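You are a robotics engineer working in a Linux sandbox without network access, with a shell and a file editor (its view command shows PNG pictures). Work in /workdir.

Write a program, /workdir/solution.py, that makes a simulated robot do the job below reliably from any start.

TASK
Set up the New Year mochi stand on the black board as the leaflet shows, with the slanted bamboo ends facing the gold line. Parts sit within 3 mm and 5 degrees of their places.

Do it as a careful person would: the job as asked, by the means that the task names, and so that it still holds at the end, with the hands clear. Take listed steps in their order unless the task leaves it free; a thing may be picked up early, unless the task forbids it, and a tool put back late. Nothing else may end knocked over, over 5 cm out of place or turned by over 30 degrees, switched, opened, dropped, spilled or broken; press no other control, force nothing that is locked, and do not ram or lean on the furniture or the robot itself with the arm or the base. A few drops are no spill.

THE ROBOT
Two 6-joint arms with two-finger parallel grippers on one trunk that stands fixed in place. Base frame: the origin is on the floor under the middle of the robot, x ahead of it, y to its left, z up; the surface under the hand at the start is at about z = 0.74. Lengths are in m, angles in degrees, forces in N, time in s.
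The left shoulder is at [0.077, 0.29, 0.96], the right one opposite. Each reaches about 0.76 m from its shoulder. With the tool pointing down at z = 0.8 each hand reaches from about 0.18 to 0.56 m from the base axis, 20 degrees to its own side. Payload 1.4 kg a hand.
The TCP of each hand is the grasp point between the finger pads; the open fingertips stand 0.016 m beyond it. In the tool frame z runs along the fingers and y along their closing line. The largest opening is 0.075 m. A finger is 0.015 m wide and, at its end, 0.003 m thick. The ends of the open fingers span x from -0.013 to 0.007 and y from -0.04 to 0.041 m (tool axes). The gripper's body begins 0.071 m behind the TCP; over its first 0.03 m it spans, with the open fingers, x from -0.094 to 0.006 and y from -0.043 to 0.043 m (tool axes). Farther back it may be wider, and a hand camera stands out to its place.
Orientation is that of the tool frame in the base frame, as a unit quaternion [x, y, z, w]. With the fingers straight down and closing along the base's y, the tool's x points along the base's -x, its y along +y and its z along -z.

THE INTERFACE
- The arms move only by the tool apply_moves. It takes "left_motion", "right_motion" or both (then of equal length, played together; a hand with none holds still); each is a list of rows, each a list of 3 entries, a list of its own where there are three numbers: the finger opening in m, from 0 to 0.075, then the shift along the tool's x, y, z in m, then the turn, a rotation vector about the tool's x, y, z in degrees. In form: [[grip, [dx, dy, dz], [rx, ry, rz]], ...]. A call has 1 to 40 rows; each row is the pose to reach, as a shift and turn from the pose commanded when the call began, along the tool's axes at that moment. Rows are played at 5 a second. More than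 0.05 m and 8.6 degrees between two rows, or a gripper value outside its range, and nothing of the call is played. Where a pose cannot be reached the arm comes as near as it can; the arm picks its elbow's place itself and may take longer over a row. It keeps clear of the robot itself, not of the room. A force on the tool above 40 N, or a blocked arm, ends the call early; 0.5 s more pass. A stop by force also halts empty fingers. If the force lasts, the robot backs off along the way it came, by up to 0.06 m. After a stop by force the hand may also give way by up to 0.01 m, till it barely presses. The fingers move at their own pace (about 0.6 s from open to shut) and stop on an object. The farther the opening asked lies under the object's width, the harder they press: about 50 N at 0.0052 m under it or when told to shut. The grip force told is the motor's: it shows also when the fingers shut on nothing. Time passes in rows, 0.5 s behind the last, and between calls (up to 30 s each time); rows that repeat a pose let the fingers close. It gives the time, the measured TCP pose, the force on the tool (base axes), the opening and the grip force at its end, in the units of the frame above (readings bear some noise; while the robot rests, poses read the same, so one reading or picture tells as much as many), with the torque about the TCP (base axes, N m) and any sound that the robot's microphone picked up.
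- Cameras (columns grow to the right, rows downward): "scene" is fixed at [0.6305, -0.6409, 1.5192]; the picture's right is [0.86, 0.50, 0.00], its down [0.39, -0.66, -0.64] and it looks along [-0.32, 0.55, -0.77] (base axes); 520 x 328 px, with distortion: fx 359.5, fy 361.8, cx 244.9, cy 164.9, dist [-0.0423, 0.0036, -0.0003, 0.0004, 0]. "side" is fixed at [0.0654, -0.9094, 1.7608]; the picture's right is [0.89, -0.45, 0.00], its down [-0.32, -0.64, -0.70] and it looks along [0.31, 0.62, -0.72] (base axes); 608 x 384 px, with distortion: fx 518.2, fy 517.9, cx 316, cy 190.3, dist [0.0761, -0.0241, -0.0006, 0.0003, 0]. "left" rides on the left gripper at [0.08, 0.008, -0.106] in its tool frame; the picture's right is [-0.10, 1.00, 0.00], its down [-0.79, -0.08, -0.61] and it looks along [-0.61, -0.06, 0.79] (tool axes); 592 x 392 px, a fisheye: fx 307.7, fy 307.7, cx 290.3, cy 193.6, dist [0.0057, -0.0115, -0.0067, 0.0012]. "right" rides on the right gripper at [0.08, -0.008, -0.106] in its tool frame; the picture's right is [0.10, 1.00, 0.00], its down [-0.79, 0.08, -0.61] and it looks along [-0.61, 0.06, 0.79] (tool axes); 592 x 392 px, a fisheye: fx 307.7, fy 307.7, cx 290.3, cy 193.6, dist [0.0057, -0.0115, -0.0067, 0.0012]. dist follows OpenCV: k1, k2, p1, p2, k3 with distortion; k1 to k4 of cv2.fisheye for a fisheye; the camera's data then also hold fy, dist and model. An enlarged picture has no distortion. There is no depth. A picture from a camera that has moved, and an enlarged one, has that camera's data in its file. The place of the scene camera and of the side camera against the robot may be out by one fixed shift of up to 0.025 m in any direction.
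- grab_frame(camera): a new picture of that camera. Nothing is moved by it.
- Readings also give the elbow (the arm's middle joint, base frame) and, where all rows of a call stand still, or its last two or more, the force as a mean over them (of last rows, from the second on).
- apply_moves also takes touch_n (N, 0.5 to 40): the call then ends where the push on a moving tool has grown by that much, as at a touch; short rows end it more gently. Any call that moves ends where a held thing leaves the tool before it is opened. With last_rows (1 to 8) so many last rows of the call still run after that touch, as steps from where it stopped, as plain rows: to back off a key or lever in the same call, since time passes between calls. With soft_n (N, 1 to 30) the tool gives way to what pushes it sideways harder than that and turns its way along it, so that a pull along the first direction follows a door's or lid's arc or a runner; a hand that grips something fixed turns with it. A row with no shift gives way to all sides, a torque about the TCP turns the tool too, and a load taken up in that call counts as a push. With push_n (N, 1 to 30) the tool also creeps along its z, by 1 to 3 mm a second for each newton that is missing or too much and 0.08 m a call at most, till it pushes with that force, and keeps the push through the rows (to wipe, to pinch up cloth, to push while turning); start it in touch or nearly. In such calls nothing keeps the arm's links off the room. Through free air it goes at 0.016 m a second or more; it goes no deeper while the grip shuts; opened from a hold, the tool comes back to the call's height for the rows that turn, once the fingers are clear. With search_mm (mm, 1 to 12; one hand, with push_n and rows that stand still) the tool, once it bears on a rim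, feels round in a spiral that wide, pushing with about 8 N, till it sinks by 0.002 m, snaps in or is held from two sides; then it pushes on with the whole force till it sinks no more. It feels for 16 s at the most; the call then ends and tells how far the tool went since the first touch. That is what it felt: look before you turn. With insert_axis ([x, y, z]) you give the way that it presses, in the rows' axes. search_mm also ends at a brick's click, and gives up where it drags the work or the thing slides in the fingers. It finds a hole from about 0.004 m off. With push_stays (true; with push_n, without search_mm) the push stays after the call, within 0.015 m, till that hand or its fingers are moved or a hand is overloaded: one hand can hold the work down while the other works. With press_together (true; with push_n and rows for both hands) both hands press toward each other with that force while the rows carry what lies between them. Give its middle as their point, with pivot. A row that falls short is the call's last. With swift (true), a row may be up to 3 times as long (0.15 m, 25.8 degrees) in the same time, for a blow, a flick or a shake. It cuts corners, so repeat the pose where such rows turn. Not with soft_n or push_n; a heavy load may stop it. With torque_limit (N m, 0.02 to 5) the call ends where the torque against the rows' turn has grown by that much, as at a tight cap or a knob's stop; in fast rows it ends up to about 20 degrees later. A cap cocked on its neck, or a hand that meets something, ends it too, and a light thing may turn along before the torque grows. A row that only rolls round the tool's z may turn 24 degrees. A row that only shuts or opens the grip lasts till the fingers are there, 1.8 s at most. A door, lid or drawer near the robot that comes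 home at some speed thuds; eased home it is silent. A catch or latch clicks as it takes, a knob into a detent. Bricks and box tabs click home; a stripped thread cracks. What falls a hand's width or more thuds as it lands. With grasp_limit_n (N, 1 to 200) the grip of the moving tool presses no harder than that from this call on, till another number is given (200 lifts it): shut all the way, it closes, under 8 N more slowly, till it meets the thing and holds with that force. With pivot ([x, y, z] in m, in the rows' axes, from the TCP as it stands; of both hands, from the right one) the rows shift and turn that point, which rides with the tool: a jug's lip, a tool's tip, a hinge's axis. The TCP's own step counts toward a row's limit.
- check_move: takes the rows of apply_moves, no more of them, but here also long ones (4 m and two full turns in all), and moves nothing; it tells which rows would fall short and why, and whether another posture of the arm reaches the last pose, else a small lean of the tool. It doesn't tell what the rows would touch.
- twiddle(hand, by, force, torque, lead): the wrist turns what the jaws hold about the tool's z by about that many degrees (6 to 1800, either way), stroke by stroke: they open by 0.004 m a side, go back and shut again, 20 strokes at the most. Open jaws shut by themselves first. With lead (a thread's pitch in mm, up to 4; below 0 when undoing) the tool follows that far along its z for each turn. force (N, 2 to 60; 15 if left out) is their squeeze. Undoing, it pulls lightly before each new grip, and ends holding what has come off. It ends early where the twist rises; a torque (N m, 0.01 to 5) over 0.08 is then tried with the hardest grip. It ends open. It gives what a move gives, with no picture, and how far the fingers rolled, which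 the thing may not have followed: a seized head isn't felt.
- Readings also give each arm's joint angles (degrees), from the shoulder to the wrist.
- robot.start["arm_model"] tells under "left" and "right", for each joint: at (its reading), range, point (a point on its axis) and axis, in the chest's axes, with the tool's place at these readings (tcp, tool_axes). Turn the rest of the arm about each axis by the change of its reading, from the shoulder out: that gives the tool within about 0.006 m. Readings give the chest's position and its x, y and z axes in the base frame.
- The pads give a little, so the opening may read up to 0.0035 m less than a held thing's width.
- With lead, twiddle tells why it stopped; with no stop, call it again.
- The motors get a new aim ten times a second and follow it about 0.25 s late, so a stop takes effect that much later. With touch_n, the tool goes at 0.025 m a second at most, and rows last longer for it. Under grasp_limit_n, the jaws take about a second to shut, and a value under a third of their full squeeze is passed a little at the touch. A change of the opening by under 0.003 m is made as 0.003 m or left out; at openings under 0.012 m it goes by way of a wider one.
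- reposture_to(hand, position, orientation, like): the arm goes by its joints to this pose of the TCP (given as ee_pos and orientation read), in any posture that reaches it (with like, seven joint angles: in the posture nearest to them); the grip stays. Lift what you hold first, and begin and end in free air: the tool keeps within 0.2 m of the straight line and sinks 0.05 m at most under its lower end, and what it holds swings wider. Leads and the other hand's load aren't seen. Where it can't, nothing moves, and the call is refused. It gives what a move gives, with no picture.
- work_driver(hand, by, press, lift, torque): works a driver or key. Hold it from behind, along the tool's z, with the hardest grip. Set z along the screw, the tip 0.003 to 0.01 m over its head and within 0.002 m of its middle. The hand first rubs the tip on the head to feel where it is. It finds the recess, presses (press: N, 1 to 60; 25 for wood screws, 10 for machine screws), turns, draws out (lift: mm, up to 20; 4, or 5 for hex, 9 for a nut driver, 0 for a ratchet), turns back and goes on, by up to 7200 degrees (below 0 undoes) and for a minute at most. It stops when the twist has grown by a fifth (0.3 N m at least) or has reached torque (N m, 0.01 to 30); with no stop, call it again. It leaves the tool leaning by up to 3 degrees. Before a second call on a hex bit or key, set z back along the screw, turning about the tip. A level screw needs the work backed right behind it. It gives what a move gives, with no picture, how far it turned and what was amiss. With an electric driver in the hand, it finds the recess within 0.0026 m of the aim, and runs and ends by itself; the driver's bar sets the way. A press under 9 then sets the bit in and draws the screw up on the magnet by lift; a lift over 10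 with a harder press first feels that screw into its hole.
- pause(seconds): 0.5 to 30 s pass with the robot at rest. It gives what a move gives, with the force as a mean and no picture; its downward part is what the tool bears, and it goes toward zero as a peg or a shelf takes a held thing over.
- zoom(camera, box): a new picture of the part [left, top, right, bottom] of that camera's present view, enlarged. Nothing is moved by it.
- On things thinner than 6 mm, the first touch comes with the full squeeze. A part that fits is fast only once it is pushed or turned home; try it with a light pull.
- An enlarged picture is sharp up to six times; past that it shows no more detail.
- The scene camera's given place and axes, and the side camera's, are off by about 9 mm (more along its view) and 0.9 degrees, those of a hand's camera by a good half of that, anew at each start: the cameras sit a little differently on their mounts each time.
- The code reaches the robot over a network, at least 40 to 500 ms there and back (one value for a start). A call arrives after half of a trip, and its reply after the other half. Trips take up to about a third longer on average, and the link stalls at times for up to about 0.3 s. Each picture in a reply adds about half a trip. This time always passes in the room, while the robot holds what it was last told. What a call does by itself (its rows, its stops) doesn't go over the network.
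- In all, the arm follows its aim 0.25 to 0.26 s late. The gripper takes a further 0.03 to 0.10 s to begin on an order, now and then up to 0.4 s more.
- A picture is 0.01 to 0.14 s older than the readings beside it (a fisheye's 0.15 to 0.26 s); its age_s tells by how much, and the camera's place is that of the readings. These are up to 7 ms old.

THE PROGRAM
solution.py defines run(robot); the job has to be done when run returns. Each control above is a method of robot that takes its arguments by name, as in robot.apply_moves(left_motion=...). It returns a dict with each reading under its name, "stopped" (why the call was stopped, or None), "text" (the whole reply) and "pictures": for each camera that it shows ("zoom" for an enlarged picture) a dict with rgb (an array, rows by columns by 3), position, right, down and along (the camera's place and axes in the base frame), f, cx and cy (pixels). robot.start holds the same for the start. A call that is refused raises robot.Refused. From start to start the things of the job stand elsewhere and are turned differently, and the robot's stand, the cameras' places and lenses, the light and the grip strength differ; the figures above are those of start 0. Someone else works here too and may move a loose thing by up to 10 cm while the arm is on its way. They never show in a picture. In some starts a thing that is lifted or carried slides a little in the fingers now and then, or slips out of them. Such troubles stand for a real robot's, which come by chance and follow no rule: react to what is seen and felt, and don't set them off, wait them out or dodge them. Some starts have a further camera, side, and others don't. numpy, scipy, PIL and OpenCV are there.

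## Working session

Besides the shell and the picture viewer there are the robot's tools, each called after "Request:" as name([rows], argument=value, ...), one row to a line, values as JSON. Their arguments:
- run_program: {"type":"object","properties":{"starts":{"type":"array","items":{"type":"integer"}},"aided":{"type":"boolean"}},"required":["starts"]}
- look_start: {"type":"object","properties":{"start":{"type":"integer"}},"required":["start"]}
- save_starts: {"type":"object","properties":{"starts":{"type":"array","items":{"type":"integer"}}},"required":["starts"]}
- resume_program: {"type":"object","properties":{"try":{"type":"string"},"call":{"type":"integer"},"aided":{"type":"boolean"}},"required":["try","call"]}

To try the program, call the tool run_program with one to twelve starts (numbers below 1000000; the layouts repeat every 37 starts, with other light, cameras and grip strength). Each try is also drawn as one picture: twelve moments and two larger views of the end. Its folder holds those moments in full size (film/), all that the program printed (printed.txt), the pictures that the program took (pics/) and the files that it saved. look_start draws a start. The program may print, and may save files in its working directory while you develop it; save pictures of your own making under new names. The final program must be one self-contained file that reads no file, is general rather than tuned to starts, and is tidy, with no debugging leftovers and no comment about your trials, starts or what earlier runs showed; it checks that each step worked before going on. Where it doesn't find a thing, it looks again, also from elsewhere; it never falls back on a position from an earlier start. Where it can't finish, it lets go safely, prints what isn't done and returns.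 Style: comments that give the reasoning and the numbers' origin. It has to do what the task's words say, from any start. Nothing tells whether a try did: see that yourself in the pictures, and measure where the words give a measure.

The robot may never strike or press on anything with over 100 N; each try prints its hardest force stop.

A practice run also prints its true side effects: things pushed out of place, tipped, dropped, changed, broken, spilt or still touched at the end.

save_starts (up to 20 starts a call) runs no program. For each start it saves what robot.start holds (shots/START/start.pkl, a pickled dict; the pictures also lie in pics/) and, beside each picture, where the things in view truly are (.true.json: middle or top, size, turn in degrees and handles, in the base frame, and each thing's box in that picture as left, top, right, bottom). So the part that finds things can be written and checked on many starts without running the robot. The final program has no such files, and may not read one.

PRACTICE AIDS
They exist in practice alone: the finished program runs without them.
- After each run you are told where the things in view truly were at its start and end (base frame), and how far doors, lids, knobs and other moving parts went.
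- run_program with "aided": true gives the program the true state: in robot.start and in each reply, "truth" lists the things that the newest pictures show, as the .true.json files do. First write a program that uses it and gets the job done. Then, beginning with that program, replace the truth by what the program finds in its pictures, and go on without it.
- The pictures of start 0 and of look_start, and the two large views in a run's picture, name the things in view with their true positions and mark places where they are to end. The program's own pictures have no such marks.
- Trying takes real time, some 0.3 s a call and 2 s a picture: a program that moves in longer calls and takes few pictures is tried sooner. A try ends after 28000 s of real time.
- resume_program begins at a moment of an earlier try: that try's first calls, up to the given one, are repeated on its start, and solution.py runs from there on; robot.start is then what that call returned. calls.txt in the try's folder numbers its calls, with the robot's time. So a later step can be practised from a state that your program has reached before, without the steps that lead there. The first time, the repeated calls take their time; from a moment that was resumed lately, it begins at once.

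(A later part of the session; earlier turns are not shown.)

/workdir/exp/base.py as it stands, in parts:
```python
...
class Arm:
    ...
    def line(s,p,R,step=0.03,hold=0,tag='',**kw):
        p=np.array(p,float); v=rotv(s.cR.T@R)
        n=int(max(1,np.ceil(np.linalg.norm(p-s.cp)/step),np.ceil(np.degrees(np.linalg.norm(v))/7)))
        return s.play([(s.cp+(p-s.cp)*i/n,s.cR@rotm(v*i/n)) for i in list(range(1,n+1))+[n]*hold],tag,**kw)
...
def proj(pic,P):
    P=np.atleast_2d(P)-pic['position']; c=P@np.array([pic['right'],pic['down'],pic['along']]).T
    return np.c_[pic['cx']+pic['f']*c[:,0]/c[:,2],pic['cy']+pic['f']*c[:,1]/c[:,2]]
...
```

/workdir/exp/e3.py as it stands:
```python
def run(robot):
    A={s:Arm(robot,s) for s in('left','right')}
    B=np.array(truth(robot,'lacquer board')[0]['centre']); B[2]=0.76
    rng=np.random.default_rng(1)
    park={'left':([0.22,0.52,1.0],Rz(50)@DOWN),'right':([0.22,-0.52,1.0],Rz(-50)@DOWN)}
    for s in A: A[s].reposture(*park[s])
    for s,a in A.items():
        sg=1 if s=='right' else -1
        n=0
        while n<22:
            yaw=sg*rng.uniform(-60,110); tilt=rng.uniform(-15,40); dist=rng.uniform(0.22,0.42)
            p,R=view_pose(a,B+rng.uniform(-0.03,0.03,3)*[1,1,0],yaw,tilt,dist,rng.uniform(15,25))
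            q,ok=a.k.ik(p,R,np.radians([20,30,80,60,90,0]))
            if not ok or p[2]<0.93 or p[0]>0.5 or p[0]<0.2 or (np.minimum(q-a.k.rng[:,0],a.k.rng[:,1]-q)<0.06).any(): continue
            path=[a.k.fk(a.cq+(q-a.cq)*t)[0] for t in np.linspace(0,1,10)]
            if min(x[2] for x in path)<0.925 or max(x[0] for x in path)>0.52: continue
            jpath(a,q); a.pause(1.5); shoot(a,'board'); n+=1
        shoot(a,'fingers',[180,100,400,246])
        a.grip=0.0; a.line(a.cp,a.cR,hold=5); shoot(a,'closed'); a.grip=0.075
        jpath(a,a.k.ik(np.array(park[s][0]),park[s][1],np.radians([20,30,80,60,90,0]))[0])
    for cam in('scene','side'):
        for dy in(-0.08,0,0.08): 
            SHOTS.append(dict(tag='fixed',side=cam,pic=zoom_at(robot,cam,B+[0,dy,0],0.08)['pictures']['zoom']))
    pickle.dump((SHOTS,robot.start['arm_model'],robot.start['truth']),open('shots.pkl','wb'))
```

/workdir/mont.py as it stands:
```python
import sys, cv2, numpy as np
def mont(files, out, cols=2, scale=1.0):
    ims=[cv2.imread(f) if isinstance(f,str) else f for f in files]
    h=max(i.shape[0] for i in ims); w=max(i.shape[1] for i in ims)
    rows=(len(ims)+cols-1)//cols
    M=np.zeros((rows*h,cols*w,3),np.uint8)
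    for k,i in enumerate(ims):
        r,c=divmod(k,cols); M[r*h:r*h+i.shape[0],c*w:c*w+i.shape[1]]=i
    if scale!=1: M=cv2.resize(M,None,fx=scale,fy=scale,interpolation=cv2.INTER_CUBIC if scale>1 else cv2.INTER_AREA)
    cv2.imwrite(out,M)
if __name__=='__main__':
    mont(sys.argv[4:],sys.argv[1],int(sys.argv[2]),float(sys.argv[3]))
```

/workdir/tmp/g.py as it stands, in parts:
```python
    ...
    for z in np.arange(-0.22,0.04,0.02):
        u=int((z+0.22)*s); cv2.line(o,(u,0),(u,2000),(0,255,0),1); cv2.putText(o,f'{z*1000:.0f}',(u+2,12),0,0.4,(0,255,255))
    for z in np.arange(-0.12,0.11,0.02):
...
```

```bash
cd /workdir; python3 - <<'EOF'
import pickle,numpy as np,cv2
from mont import mont
S,am,tr=pickle.load(open('runs/006_start0/shots.pkl','rb'))
ims=[s['pic']['rgb'][...,::-1] for s in S]
mont([ims[i] for i in (0,1,2,3,24,25,26,27,22,23,46,47)],'tmp/a.png',4,0.85)
mont(ims[48:],'tmp/b.png',3,1)
print(S[0]['pic'].keys())
EOF
```

```text
dict_keys(['position', 'right', 'down', 'along', 'f', 'cx', 'cy', 'fy', 'dist', 'model', 'age_s', 'rgb'])
```

View /workdir/tmp/a.png

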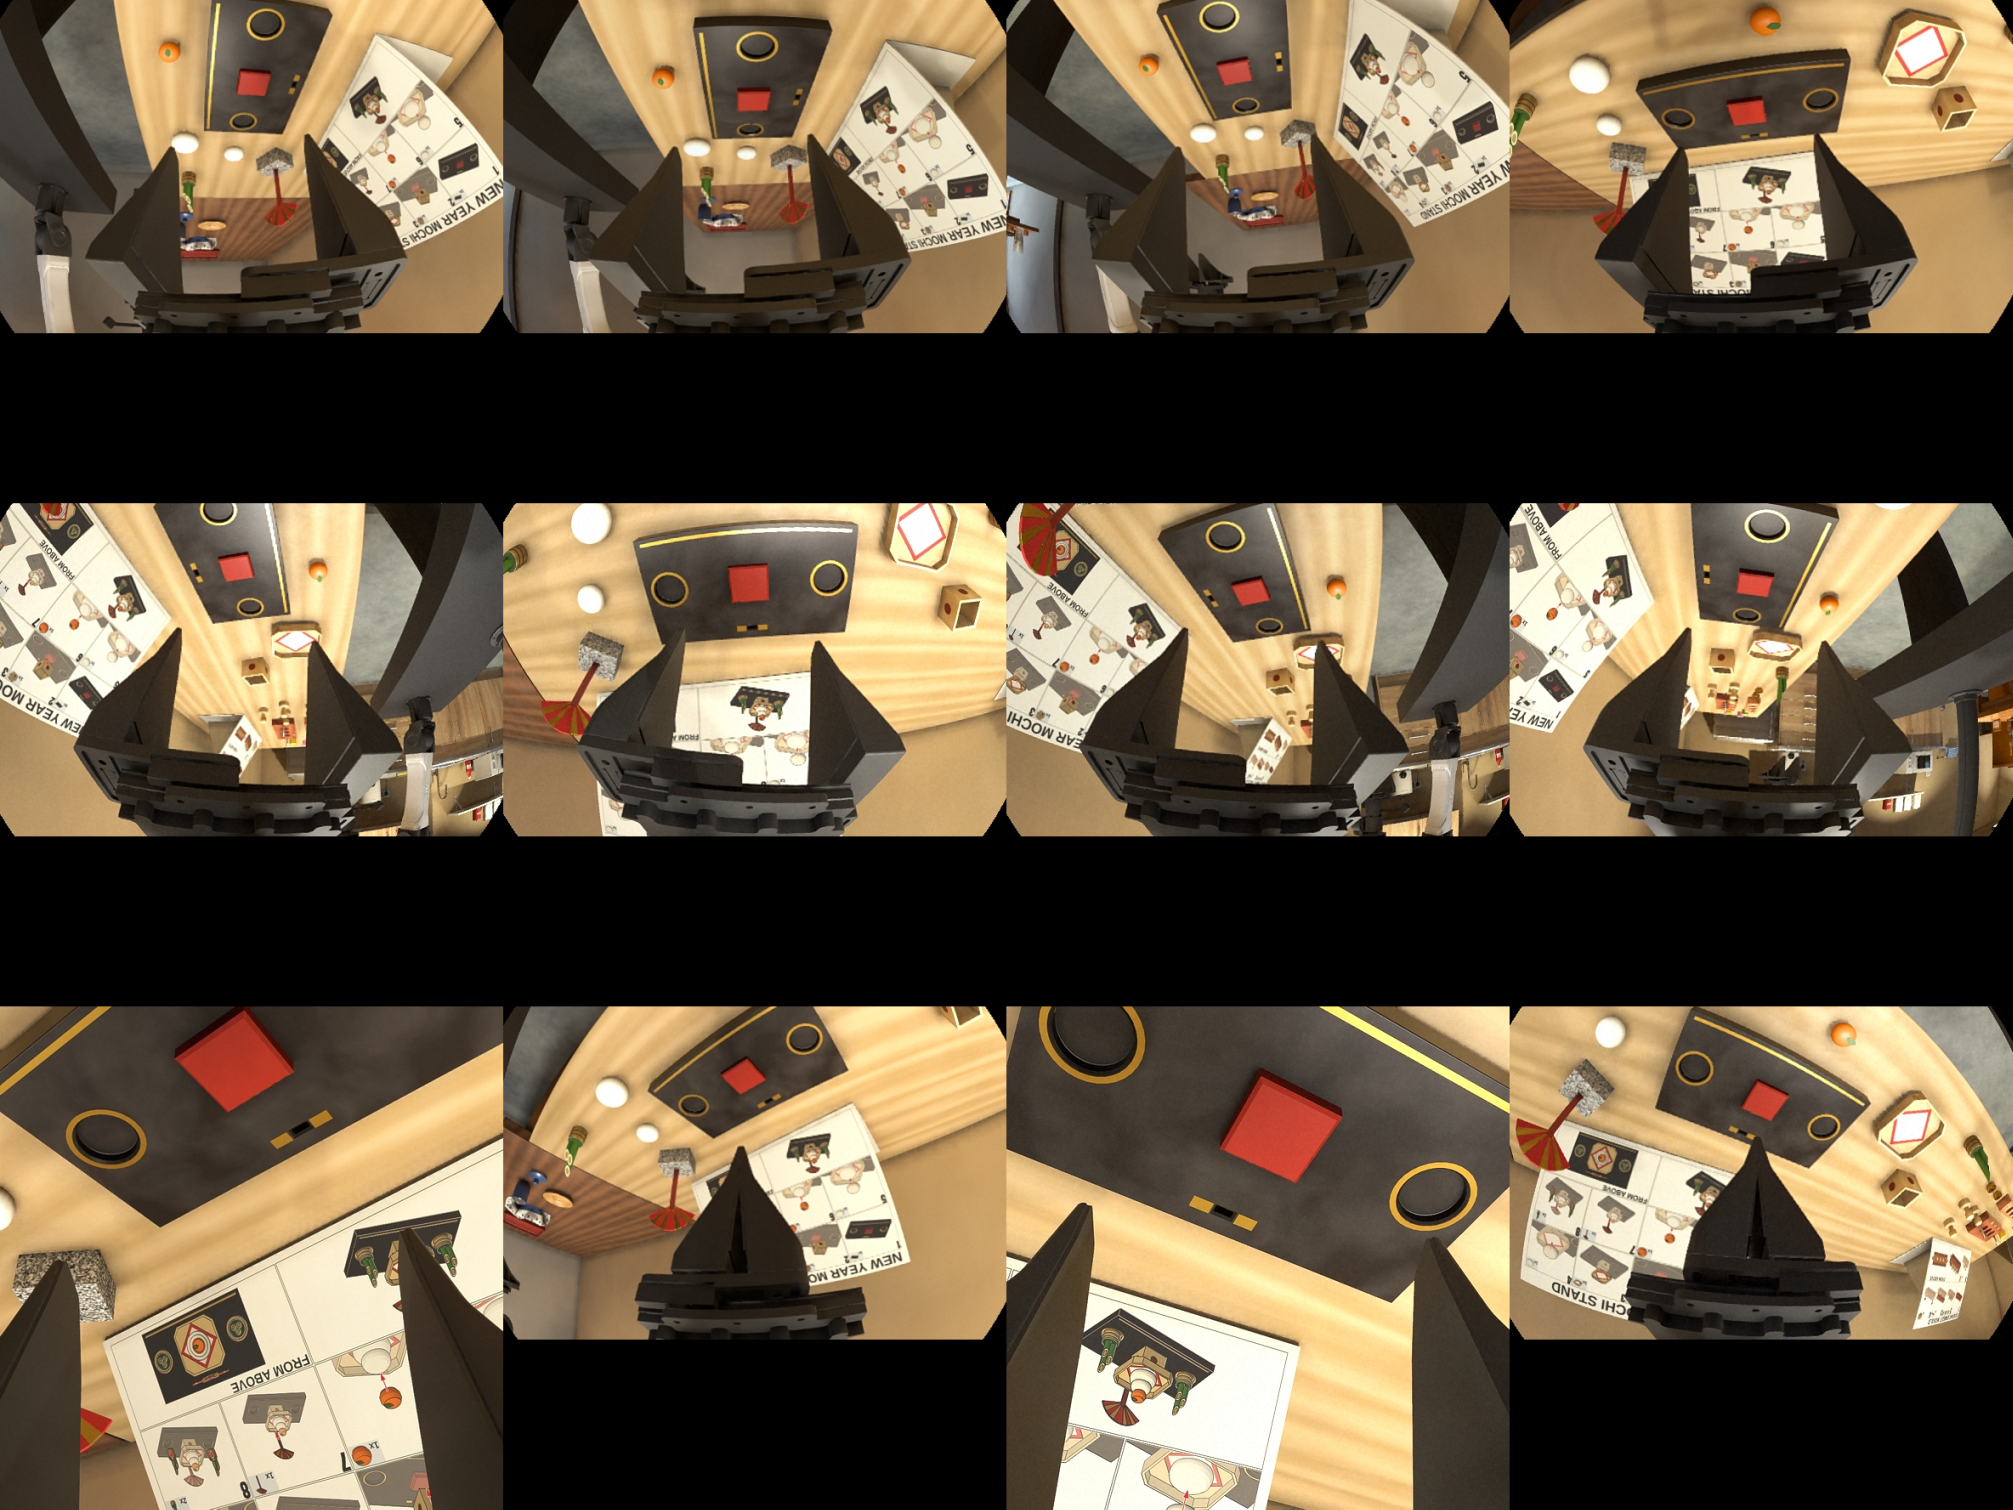

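View /workdir/tmp/b.png

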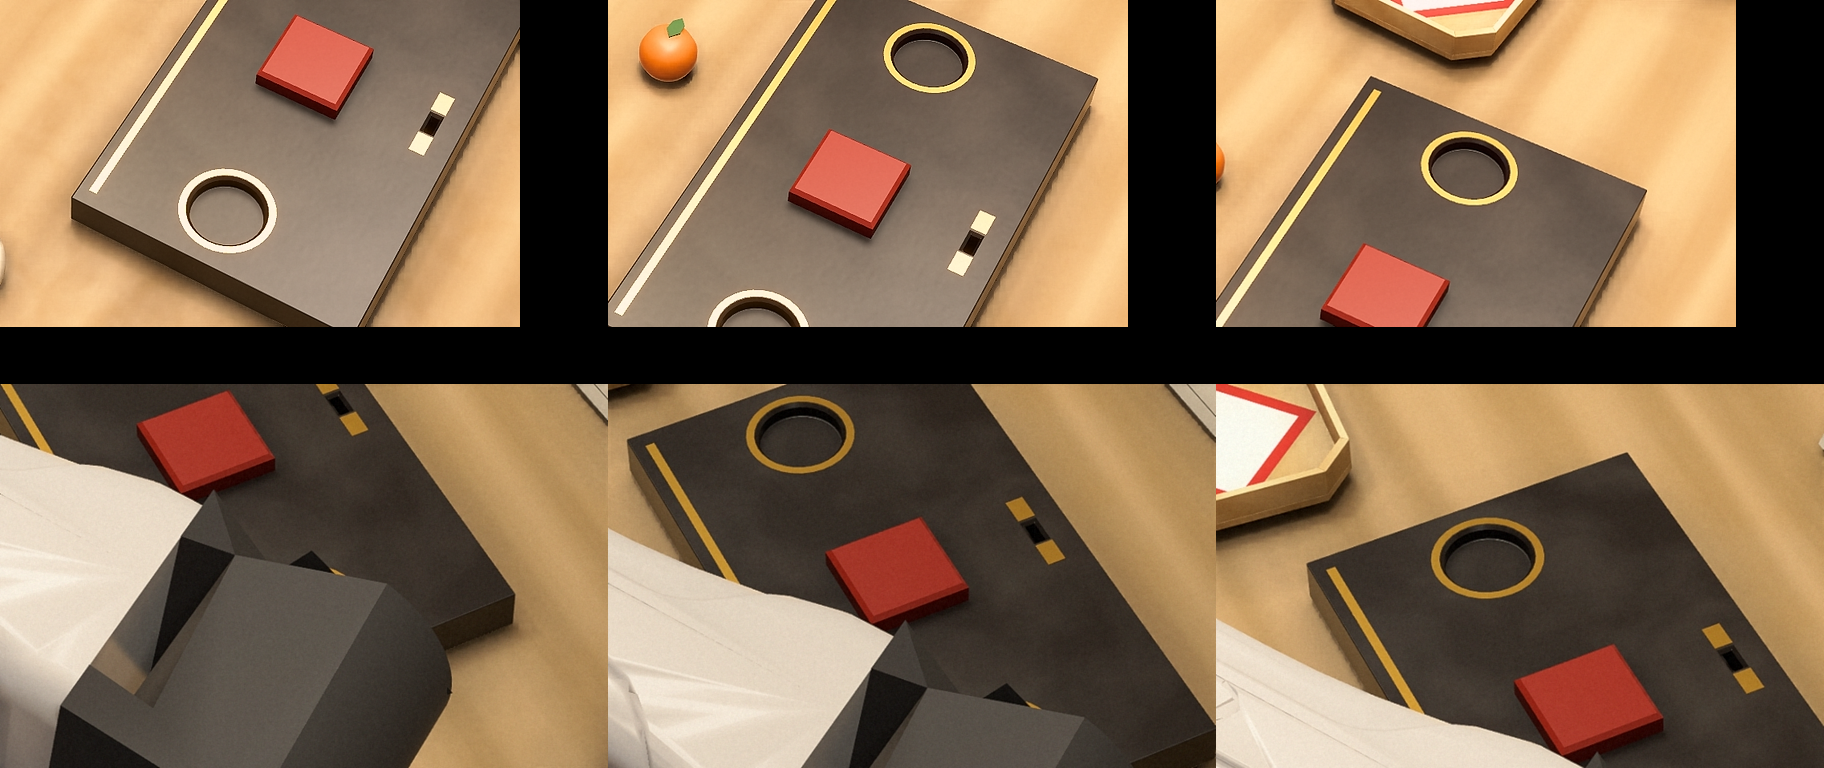

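```bash
cd /workdir; cat > tmp/r.py <<'EOF'
import sys; sys.path.insert(0,'exp'); sys.path.insert(0,'.')
from base import *
import cv2, json
from mont import mont
S,am,tr=pickle.load(open('runs/006_start0/shots.pkl','rb'))
pic=S[49]['pic']; im=pic['rgb'][...,::-1]
s=5000
yy,xx=np.meshgrid(np.arange(-0.15,0.15,1/s),np.arange(-0.09,0.11,1/s))
T=np.stack([xx+0.45,yy-0.095,xx*0+0.76],-1)
uv=proj(pic,T.reshape(-1,3)).reshape(xx.shape+(2,)).astype(np.float32)
o=cv2.remap(im,uv[...,0],uv[...,1],cv2.INTER_CUBIC)
for z in np.arange(-0.14,0.15,0.02):
    u=int((z+0.15)*s); cv2.line(o,(u,0),(u,2000),(0,255,0),1); cv2.putText(o,f'{z*1000:.0f}',(u+2,12),0,0.4,(0,255,255))
for z in np.arange(-0.08,0.11,0.02):
    u=int((z+0.09)*s); cv2.line(o,(0,u),(2000,u),(0,255,0),1); cv2.putText(o,f'{z*1000:.0f}',(2,u-2),0,0.4,(0,255,255))
cv2.imwrite('tmp/a.png',o)
for s in S[22],S[46]: print({k:v for k,v in s['pic'].items() if k!='rgb'},s['pic']['rgb'].shape)
for st in (0,2,3):
  S,am,tr=pickle.load(open(f'runs/006_start{st}/shots.pkl','rb'))
  for s in S[0],S[24]:
    p=s['pic']; print(st,s['R'].T@(p['position']-s['p']), (s['R'].T@np.c_[p['right'],p['down'],p['along']]).round(4).ravel(),p['f'],p['cx'],p['cy'],p['dist'],p['rgb'].shape)
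EOF
python3 tmp/r.py
```

```text
{'position': array([0.2777, 0.0359, 1.066 ]), 'right': array([0.6183, 0.7854, 0.0295]), 'down': array([ 0.4272, -0.3673,  0.8261]), 'along': array([ 0.6597, -0.4983, -0.5626]), 'f': 767.3, 'cx': 296.7, 'cy': 352.9, 'age_s': 0.244} (592, 592, 3)
{'position': array([ 0.2962, -0.1859,  1.0505]), 'right': array([-0.4697,  0.8824, -0.027 ]), 'down': array([0.5909, 0.337 , 0.7331]), 'along': array([ 0.656 ,  0.3283, -0.6796]), 'f': 767.3, 'cx': 296.7, 'cy': 352.9, 'age_s': 0.18} (592, 592, 3)
0 [ 0.07977403  0.00693567 -0.10653544] [-9.690e-02 -7.869e-01 -6.094e-01  9.953e-01 -7.690e-02 -5.880e-02
 -5.000e-04 -6.123e-01  7.907e-01] 307.7 290.3 193.6 [ 0.0057 -0.0115 -0.0067  0.0012] (392, 592, 3)
0 [ 0.07959929 -0.00769683 -0.1075566 ] [ 9.820e-02 -7.873e-01 -6.087e-01  9.952e-01  7.790e-02  5.990e-02
  3.000e-04 -6.116e-01  7.912e-01] 307.7 290.3 193.6 [ 0.0057 -0.0115 -0.0067  0.0012] (392, 592, 3)
2 [ 0.07938318  0.00860039 -0.10652997] [-0.0968 -0.7876 -0.6086  0.9953 -0.076  -0.06    0.001  -0.6115  0.7913] 307.7 290.3 193.6 [ 0.0057 -0.0115 -0.0067  0.0012] (392, 592, 3)
2 [ 0.07850437 -0.00790331 -0.10707498] [ 0.0961 -0.7872 -0.6092  0.9954  0.0753  0.0598 -0.0012 -0.6121  0.7908] 307.7 290.3 193.6 [ 0.0057 -0.0115 -0.0067  0.0012] (392, 592, 3)
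3 [ 0.07917873  0.00890743 -0.10643607] [-0.0976 -0.7868 -0.6094  0.9952 -0.0777 -0.0589 -0.001  -0.6123  0.7906] 307.7 290.3 193.6 [ 0.0057 -0.0115 -0.0067  0.0012] (392, 592, 3)
3 [ 0.07860543 -0.00727947 -0.10663566] [ 9.890e-02 -7.871e-01 -6.090e-01  9.951e-01  7.810e-02  6.070e-02
 -1.000e-04 -6.121e-01  7.909e-01] 307.7 290.3 193.6 [ 0.0057 -0.0115 -0.0067  0.0012] (392, 592, 3)
```

View /workdir/tmp/a.png

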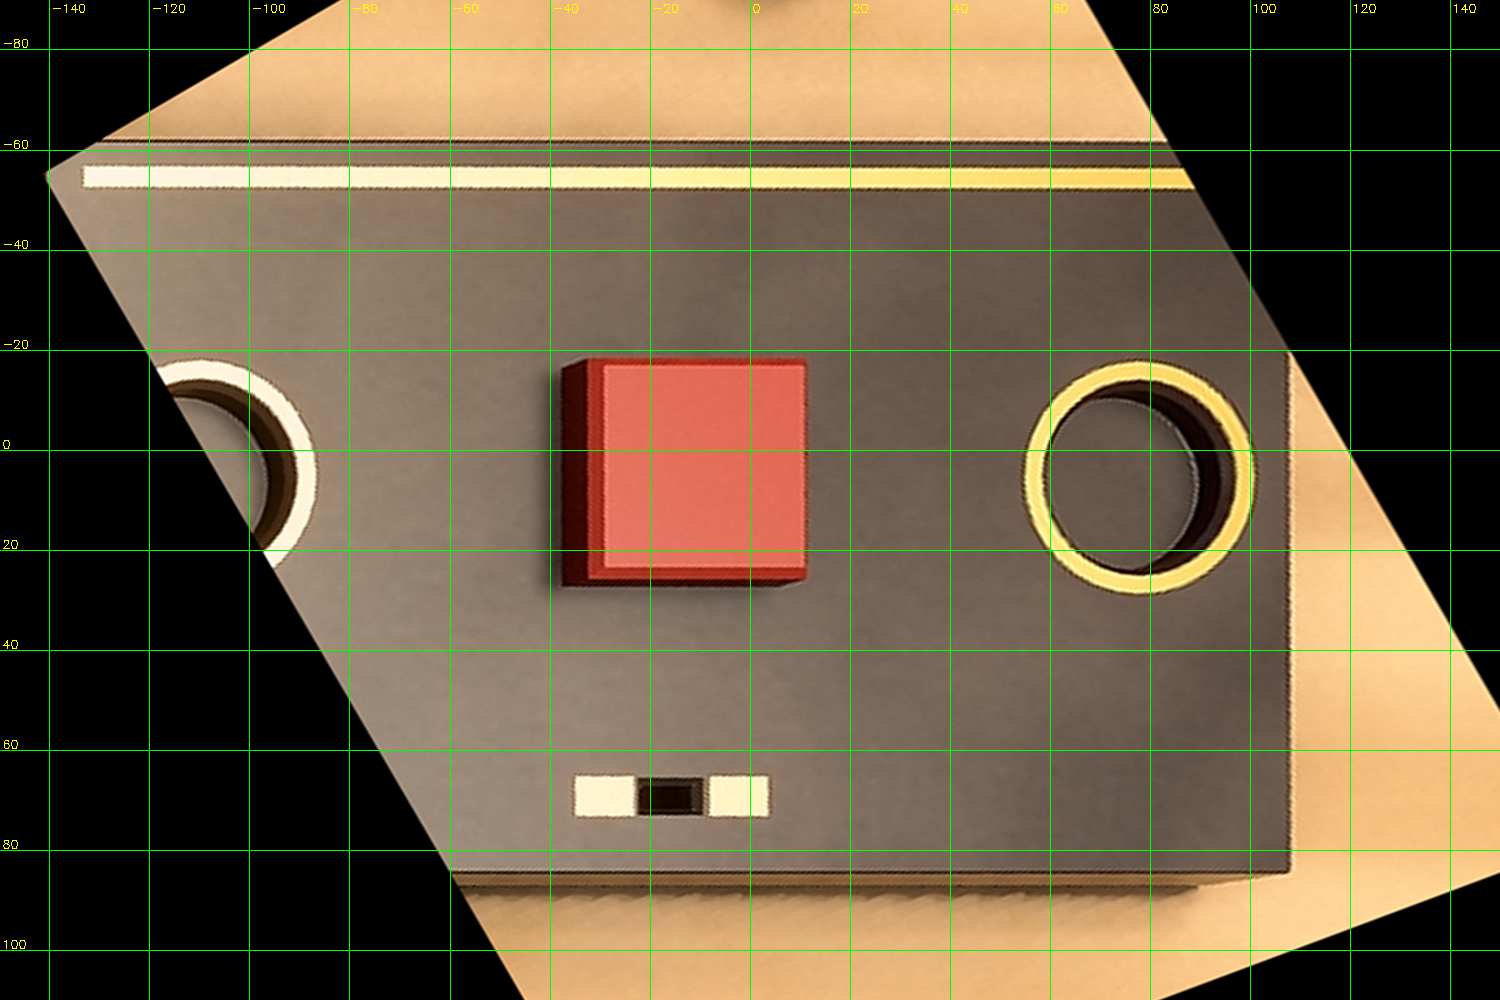

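```bash
cd /workdir; cat > exp/vis.py <<'EOF'
import numpy as np, cv2
from scipy.spatial import ConvexHull
from scipy.spatial.transform import Rotation as Rot
def rotm(v): return cv2.Rodrigues(np.asarray(v,float))[0]
def rotv(R): return Rot.from_matrix(R).as_rotvec()
def unit(v): return v/np.linalg.norm(v,axis=-1,keepdims=True)
def pose(R=None,p=(0,0,0)):
    T=np.eye(4); T[:3,3]=p
    if R is not None: T[:3,:3]=R
    return T
def inv(T): return pose(T[:3,:3].T,-T[:3,:3].T@T[:3,3])
def tf(T,P): return P@T[:3,:3].T+T[:3,3]
def nudge(T,d): return pose(rotm(d[3:])@T[:3,:3],T[:3,3]+d[:3])
def diff(A,B): return np.r_[A[:3,3]-B[:3,3],rotv(A[:3,:3]@B[:3,:3].T)]
class View:
    def __init__(s,pic):
        s.rgb=np.asarray(pic['rgb']); s.img=s.rgb.astype(np.float32)
        s.f=np.array([pic['f'],pic.get('fy',pic['f'])]); s.c=np.array([pic['cx'],pic['cy']])
        s.k=np.r_[pic.get('dist',[]),np.zeros(5)][:5]; s.fish=pic.get('model')=='fisheye'
        u,_,v=np.linalg.svd(np.c_[pic['right'],pic['down'],pic['along']])
        s.T=pose(u@v,pic['position']); s.T0=s.T.copy()
    def lens(s,C):
        k=s.k
        if s.fish:
            r=np.hypot(C[:,0],C[:,1])+1e-12; t=np.minimum(np.arctan2(r,C[:,2]),1.4); t2=t*t
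            xy=C[:,:2]*(t*(1+t2*(k[0]+t2*(k[1]+t2*(k[2]+t2*k[3]))))/r)[:,None]
        else:
            xy=C[:,:2]/np.maximum(C[:,2:],1e-3); r2=np.minimum((xy**2).sum(1),2)
            xy=xy*(1+r2*(k[0]+r2*(k[1]+r2*k[4])))[:,None]
        return xy*s.f+s.c+PIX
    def project(s,P): return s.lens((np.atleast_2d(P)-s.T[:3,3])@s.T[:3,:3])
    def rays(s,uv):
        xy=(np.atleast_2d(uv)-s.c-PIX)/s.f; rd=np.hypot(*xy.T)+1e-12; k=s.k; r=rd.copy()
        for _ in range(8):
            t2=r*r
            r=rd/(1+t2*(k[0]+t2*(k[1]+t2*(k[2]+t2*k[3]))) if s.fish else 1+t2*(k[0]+t2*(k[1]+t2*k[4])))
        t=r if s.fish else np.arctan(r)
        return np.c_[xy*(np.sin(t)/rd)[:,None],np.cos(t)]@s.T[:3,:3].T
    def on_plane(s,uv,z):
        d=s.rays(uv); return s.T[:3,3]+d*((z-s.T[2,3])/d[:,2])[:,None]
    def inside(s,uv,m=3):
        h,w=s.rgb.shape[:2]; ok=(uv[:,0]>m)&(uv[:,0]<w-1-m)&(uv[:,1]>m)&(uv[:,1]<h-1-m)
        if s.fish: ok&=np.hypot(*((uv-s.c)/s.f).T)<0.99
        return ok
    def sample(s,uv,img=None):
        uv=uv.astype(np.float32); sh=uv.shape[:-1]; uv=uv.reshape(sh[0],-1,2)
        o=cv2.remap(s.img if img is None else img,uv[...,0],uv[...,1],cv2.INTER_LINEAR,borderMode=cv2.BORDER_REPLICATE)
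        return o.reshape(sh+o.shape[2:])
PIX=0.0
class Solid:
    def __init__(s,pts):
        s.pts=np.asarray(pts,float); e=ConvexHull(s.pts).equations
        s.eq=e[np.unique(e.round(5),axis=0,return_index=True)[1]]
    def depth(s,P): return (P@s.eq[:,:3].T+s.eq[:,3]).max(-1)
    def hides(s,eye,P,grow):
        a=s.eq[:,:3]@eye+s.eq[:,3]-grow; b=(P-eye)@s.eq[:,:3].T
        b=np.where(np.abs(b)<1e-12,1e-12,b); t=-a/b
        return np.maximum(np.where(b<0,t,-1).max(1),0)<np.minimum(np.where(b>0,t,9).min(1),1)
def box(x,y,z): return Solid([(a,b,c) for a in x for b in y for c in z])
LIGHT,DARK,RED,WHITE,GREEN,ANY=range(6)
CONTRAST=np.array([[.6,.6,.2],[-.6,-.6,-.2],[1,-.8,-.4],[-.1,.1,1],[-.9,.5,-.2],[0,0,0]])
def seg(a,b,out,kind,step=0.003,end=0.001):
    a,b=np.array(a,float),np.array(b,float); L=np.linalg.norm(b-a); n=max(2,int(round(L/step)))
    t=np.linspace(end/L,1-end/L,n)[:,None]
    return np.c_[a+(b-a)*t,np.tile(np.r_[(b-a)/L,out,kind],(n,1))]
def loop(xy,z,kind,sign=1,**kw):
    rows=[]
    for a,b in zip(xy,np.roll(xy,-1,0)):
        d=unit(np.subtract(b,a)); rows.append(seg([*a,z],[*b,z],sign*np.array([d[1],-d[0],0]),kind,**kw))
    return np.vstack(rows)
def rect(x0,x1,y0,y1): return np.array([(x0,y0),(x1,y0),(x1,y1),(x0,y1)])
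def circle(c,r,kind,sign=1,n=40):
    a=np.arange(n)*2*np.pi/n; u=np.c_[np.cos(a),np.sin(a),0*a]
    return np.c_[c+r*u,-u[:,1],u[:,0],0*a,sign*u,np.full(n,kind)]
def find_edges(view,uv,n,kind,reach):
    t=np.arange(-reach-2,reach+2.01,0.5); side=np.c_[-n[:,1],n[:,0]]
    prof=sum(view.sample(uv[:,None]+t[:,None]*n[:,None]+k*side[:,None]) for k in(-1,0,1))/3
    g=prof[:,:-2]-prof[:,2:]; g=(g[:,:-2]+2*g[:,1:-1]+g[:,2:])/4; t=t[2:-2]
    sc=np.where((kind==ANY)[:,None],np.linalg.norm(g,axis=2)*0.7,(g*CONTRAST[kind][:,None]).sum(2))
    m=sc[:,1:-1]; peak=(m>=sc[:,:-2])&(m>sc[:,2:])&(m>3)
    rank=np.where(peak,np.sqrt(np.maximum(m,0))*np.exp(-0.7*(t[1:-1]/(reach+0.5))**2),0)
    j=rank.argmax(1); i=np.arange(len(j)); a,b,c=sc[i,j],sc[i,j+1],sc[i,j+2]
    off=t[j+1]+0.25*(a-c)/np.minimum(a-2*b+c,-1e-6)
    return off,np.where(rank[i,j]>0,b,0)
def normals(view,P,Tn,O):
    uv=view.project(P); t=unit(view.project(P+1e-4*Tn)-uv); n=np.c_[-t[:,1],t[:,0]]
    o=((view.project(P+1e-4*O)-uv)*n).sum(1)
    return uv,n*np.sign(o+1e-12)[:,None]
def fit(view,edges,T,sigma,reach=(8,5,3,2,2),T0=None):
    """pose of a model in the world given view.T ; edges(T)->(N,10) visible samples in model frame"""
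    T0=T if T0 is None else T0; W=np.diag(1/np.square(sigma))
    for r in reach:
        E=edges(T); P=tf(T,E[:,:3]); uv,n=normals(view,P,E[:,3:6]@T[:3,:3].T,E[:,6:9]@T[:3,:3].T)
        ok=view.inside(uv); E,P,uv,n=E[ok],P[ok],uv[ok],n[ok]
        if len(E)<10: return T,None,dict(n=0,good=0,rms=9)
        off,st=find_edges(view,uv,n,E[:,9].astype(int),r)
        G=np.stack([((view.project(P+1e-5*e)-uv)*n).sum(1)*1e5 for e in np.eye(3)],1)
        J=np.c_[G,np.cross(P-T[:3,3],G)]; w0=np.minimum(st/15,1); d=np.zeros(6); e0=diff(T,T0)
        for sc in (r,r/2,r/3,max(r/4,0.5),max(r/4,0.5)):
            res=off-J@d; w=w0/(1+(res/sc)**2)**2/max(1,r/3)**2
            H=J.T@(J*w[:,None])+W; d=np.linalg.solve(H,J.T@(w*off)-W@e0)
        T=nudge(T,d); res=off-J@d
    good=(st>0)&(np.abs(res)<1)
    return T,H-W,dict(n=len(E),good=good.mean(),rms=np.sqrt(np.mean(res[good]**2)) if good.any() else 9,uv=uv,nn=n,off=off,st=st,E=E,res=res,w=w)
def draw(view,info,scale=2):
    im=cv2.resize(view.rgb[...,::-1],None,fx=scale,fy=scale,interpolation=cv2.INTER_CUBIC)
    for inf in info if isinstance(info,list) else [info]:
      if inf['n']:
        for uv,r,s in zip(inf['uv'],inf['res'],inf['st']):
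            cv2.circle(im,tuple(np.round(((uv+.5)*scale-.5)*16).astype(int)),20,(0,255,0) if s>0 and abs(r)<1 else (255,0,255),-1,cv2.LINE_AA,4)
    return im
def finger(sign,w):
    pts=[(x,sign*(w/2+y),z) for x,z,ys in((.007,.012,(0,.003)),(-.006,.012,(0,.003)),(.007,-.07,(.002,.026)),(-.055,-.038,(.001,.018)),(-.094,-.057,(.002,.026)),(-.094,-.07,(.002,.026)),(.007,-.057,(.002,.026))) for y in ys]
    return Solid(pts)
def hand_solids(w): return [finger(1,w),finger(-1,w),box((-.094,.009),(-.045,.045),(-.09,-.068))]
EOF
cat > tmp/bfit.py <<'EOF'
import sys; sys.path.insert(0,'exp'); sys.path.insert(0,'.')
import pickle, vis
from vis import *
from mont import mont
np.set_printoptions(precision=4,suppress=True,linewidth=200)
vis.PIX=float(sys.argv[1])
names='xf xb yw th ringx ringy ro ri lx0 lx1 ly bt bh bw bs sx sw s0 s1 gz bias'.split()
par=dict(xf=-.070,xb=.082,yw=.13,th=.02,ringx=0,ringy=.098,ro=.0243,ri=.0202,lx0=-.064,lx1=-.060,ly=.122,bt=.021,bh=.012,bw=.0232,bs=.009,sx=.066,sw=.0042,s0=.0075,s1=.02,gz=0.0003,bias=0)
def model(p):
    class q: pass
    q.__dict__ if 0 else None
    for k,v in p.items(): setattr(q,k,v)
    E=[loop(rect(q.xf,q.xb,-q.yw,q.yw),0,DARK,step=.005),loop(rect(q.xf,q.xb,-q.yw,q.yw),-q.th,DARK,step=.005)]
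    E+=[circle([q.ringx,s*q.ringy,q.gz],r,LIGHT,g) for s in(1,-1) for r,g in((q.ro,1),(q.ri,-1))]
    E+=[loop(rect(q.lx0,q.lx1,-q.ly,q.ly),q.gz,LIGHT,step=.004)]
    E+=[loop(rect(q.sx-q.sw,q.sx+q.sw,*sorted((s*q.s0,s*q.s1))),q.gz,LIGHT,step=.002,end=.0015) for s in(1,-1)]
    E+=[loop(rect(-w,w,-w,w),z,RED,step=.002) for w,z in((q.bt,q.bh),(q.bw,q.bs),(q.bw,0))]
    return E
def cat(p,ns=None):
    E=model(p)
    if ns is not None:
        E=[e if len(e)==n else None for e,n in zip(E,ns)]
    return E
def vis_mask(E,eye,p):
    # keep silhouette edges of the slab and of the block only
    out=[]
    blk=Solid([(a*w,b*w,z) for a in(1,-1) for b in(1,-1) for w,z in((p['bt'],p['bh']),(p['bw'],p['bs']),(p['bw'],0))])
    slab=box((p['xf'],p['xb']),(-p['yw'],p['yw']),(-p['th'],0))
    for i,e in enumerate(E):
        if i<2 or i>=len(E)-3:
            s=slab if i<2 else blk
            r=unit(e[:,:3]-eye); n=unit(np.cross(r,e[:,3:6]))
            side=((s.pts[None]-e[:,None,:3])*n[:,None]).sum(2)
            m=(side.max(1)<2e-5)|(side.min(1)>-2e-5)
            e[:,6:9]=-n*np.sign(side.mean(1))[:,None]
            if i==1: m[:]=False
        else: m=~blk.hides(eye,e[:,:3],0.001)
        out.append(m)
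    return np.concatenate(out)
data=[]
for st in(0,2,3):
    S,am,tr=pickle.load(open(f'runs/006_start{st}/shots.pkl','rb'))
    B=np.array([t for t in tr if t['name']=='lacquer board'][0]['centre'])+[-.006,0,0]; B[2]=.76
    for s in S:
        if s['tag']=='fixed': continue
        v=View(s['pic']); data.append(dict(st=st,s=s,v=v,B=pose(None,B),T=None,am=am))
def edges_for(d,p):
    v=d['v']; s=d['s']; Tt=pose(s['R'],s['p']); hs=hand_solids(s['w'])
    def f(T,idx=False):
        eye=tf(inv(T),v.T[:3,3]); E=model(p); m=vis_mask(E,eye,p); E=np.vstack(E)
        P=tf(inv(Tt)@T,E[:,:3]); e2=tf(inv(Tt),v.T[:3,3])
        for h in hs: m&=~h.hides(e2,P,0.006)
        return np.c_[E,np.arange(len(E))][m]
    return f
for d in data:
    v=d['v']; im=v.img; red=((im[...,0]>1.9*im[...,1])&(im[...,0]>90)&(im[...,1]<1.5*im[...,2]+10)).astype(np.uint8)
    n,lab,stt,cen=cv2.connectedComponentsWithStats(red); u0=v.project(d['B'][:3,3]+[0,0,.01])[0]
    c=[i for i in range(1,n) if stt[i,4]>150]; i=min(c,key=lambda i:np.linalg.norm(cen[i]-u0))
    a=v.rays(u0)[0]; b=v.rays(cen[i])[0]; C=pose(None,v.T[:3,3])
    T=C@pose(rotm(np.cross(a,b)))@inv(C)@d['B']
    d['T'],d['H'],d['info']=fit(v,edges_for(d,par),T,[.02]*3+[.08]*3,(14,12,10,8,6,4,3,2,2))
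from scipy.linalg import solve
free=[k for k in names if k not in('yw','th')]
for it in range(3):
    A=np.zeros((len(free),)*2); b=np.zeros(len(free))
    for d in data:
        inf=d['info']; v=d['v']; T=d['T']
        if inf['good']<0.6: continue
        idx=inf['E'][:,10].astype(int); E0=np.vstack(model(par)); P=tf(T,E0[idx,:3]); n=inf['nn']; uv=v.project(P)
        G=np.stack([((v.project(P+1e-5*e)-uv)*n).sum(1)*1e5 for e in np.eye(3)],1); Jp=np.c_[G,np.cross(P-T[:3,3],G)]
        Jm=[]
        for k in free:
            if k=='bias': Jm.append(np.where(inf['E'][:,9]==DARK,-1,1)*(inf['E'][:,9]!=RED)*1e3); continue
            p=dict(par); p[k]+=1e-7; Jm.append((G*((np.vstack(model(p))[idx,:3]-E0[idx,:3])@T[:3,:3].T)).sum(1)*1e7)
        Jm=np.array(Jm).T; w=np.sqrt(inf['w']); Q,_=np.linalg.qr(Jp*w[:,None]); Jm=Jm*w[:,None]; r=inf['res']*w
        Jm-=Q@(Q.T@Jm); r=r-Q@(Q.T@r); A+=Jm.T@Jm; b+=Jm.T@r
    dx=solve(A+np.eye(len(A)),b)
    for k,x in zip(free,dx): par[k]=par[k]+x if k!='bias' else x
    print({k:round(v*1000,2) for k,v in par.items()})
    for d in data: d['T'],d['H'],d['info']=fit(d['v'],edges_for(d,par),d['T'],[.02]*3+[.08]*3,(4,3,2,2))
    print(np.mean([d['info']['rms'] for d in data]),np.round([d['info']['good'] for d in data],2) if it==2 else '')
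mont([draw(d['v'],d['info'],1.6) for d in [data[i] for i in(3,25,22,60)]],'tmp/a.png',2)
pickle.dump([dict(st=d['st'],side=d['s']['side'],tag=d['s']['tag'],q=d['s']['q'],cq=d['s']['cq'],p=d['s']['p'],R=d['s']['R'],cam0=d['v'].T,camB=inv(d['T'])@d['v'].T,H=d['H'],T=d['T'],B=d['B'],good=d['info']['good'],am=d['am']) for d in data],open('tmp/cal.pkl','wb'))
EOF
time python3 tmp/bfit.py 0
```

```text
{'xf': np.float64(-70.05), 'xb': np.float64(81.9), 'yw': 130.0, 'th': 20.0, 'ringx': np.float64(-0.01), 'ringy': np.float64(97.98), 'ro': np.float64(23.88), 'ri': np.float64(20.31), 'lx0': np.float64(-63.89), 'lx1': np.float64(-60.04), 'ly': np.float64(121.81), 'bt': np.float64(21.61), 'bh': np.float64(10.09), 'bw': np.float64(22.66), 'bs': np.float64(8.72), 'sx': np.float64(66.07), 'sw': np.float64(3.87), 's0': np.float64(7.8), 's1': np.float64(19.85), 'gz': np.float64(0.27), 'bias': np.float64(0.26)}
0.36346902737218817 
{'xf': np.float64(-70.09), 'xb': np.float64(81.84), 'yw': 130.0, 'th': 20.0, 'ringx': np.float64(-0.03), 'ringy': np.float64(97.97), 'ro': np.float64(23.74), 'ri': np.float64(20.36), 'lx0': np.float64(-63.85), 'lx1': np.float64(-60.07), 'ly': np.float64(121.72), 'bt': np.float64(21.41), 'bh': np.float64(9.84), 'bw': np.float64(22.53), 'bs': np.float64(8.5), 'sx': np.float64(66.05), 'sw': np.float64(3.78), 's0': np.float64(7.93), 's1': np.float64(19.79), 'gz': np.float64(0.21), 'bias': np.float64(0.28)}
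0.38071078700583555 
{'xf': np.float64(-70.11), 'xb': np.float64(81.82), 'yw': 130.0, 'th': 20.0, 'ringx': np.float64(-0.03), 'ringy': np.float64(97.97), 'ro': np.float64(23.68), 'ri': np.float64(20.39), 'lx0': np.float64(-63.8), 'lx1': np.float64(-60.1), 'ly': np.float64(121.62), 'bt': np.float64(21.14), 'bh': np.float64(9.9), 'bw': np.float64(22.44), 'bs': np.float64(8.48), 'sx': np.float64(66.03), 'sw': np.float64(3.74), 's0': np.float64(7.99), 's1': np.float64(19.74), 'gz': np.float64(0.19), 'bias': np.float64(0.29)}
0.3925081780181158 [1.   0.99 0.99 0.99 0.99 0.98 0.99 1.   0.98 1.   0.98 0.97 0.99 1.   0.98 0.98 0.95 0.98 0.99 1.   0.99 0.94 0.96 0.95 0.97 0.97 1.   0.99 0.97 0.94 1.   0.99 0.96 0.93 1.   0.98 0.97 1.   0.99
 0.98 1.   1.   0.96 0.96 0.98 0.96 0.98 0.96 1.   0.99 0.99 0.98 0.99 0.95 0.97 0.99 0.95 0.97 1.   0.98 0.98 0.99 0.99 0.93 0.97 0.99 1.   0.95 0.99 0.99 0.93 1.   0.85 0.92 0.89 0.81 0.87 0.93
 0.94 0.91 0.91 0.92 0.92 0.82 0.71 0.9  0.91 0.87 0.96 0.87 0.91 0.83 0.87 0.9  0.83 0.92 0.84 0.81 0.83 0.79 0.79 0.78 0.77 0.82 0.79 0.8  0.74 0.74 0.85 0.18 0.77 0.79 0.88 0.76 0.76 0.79 0.82
 0.79 0.81 0.81 0.98 0.96 0.97 0.95 0.98 0.94 0.95 1.   0.93 0.91 0.96 0.96 0.98 1.   0.88 0.93 0.93 0.97 0.99 0.9  0.97 0.95 0.99 0.95]
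real	0m30.457s
user	0m29.679s
sys	0m0.720s
```

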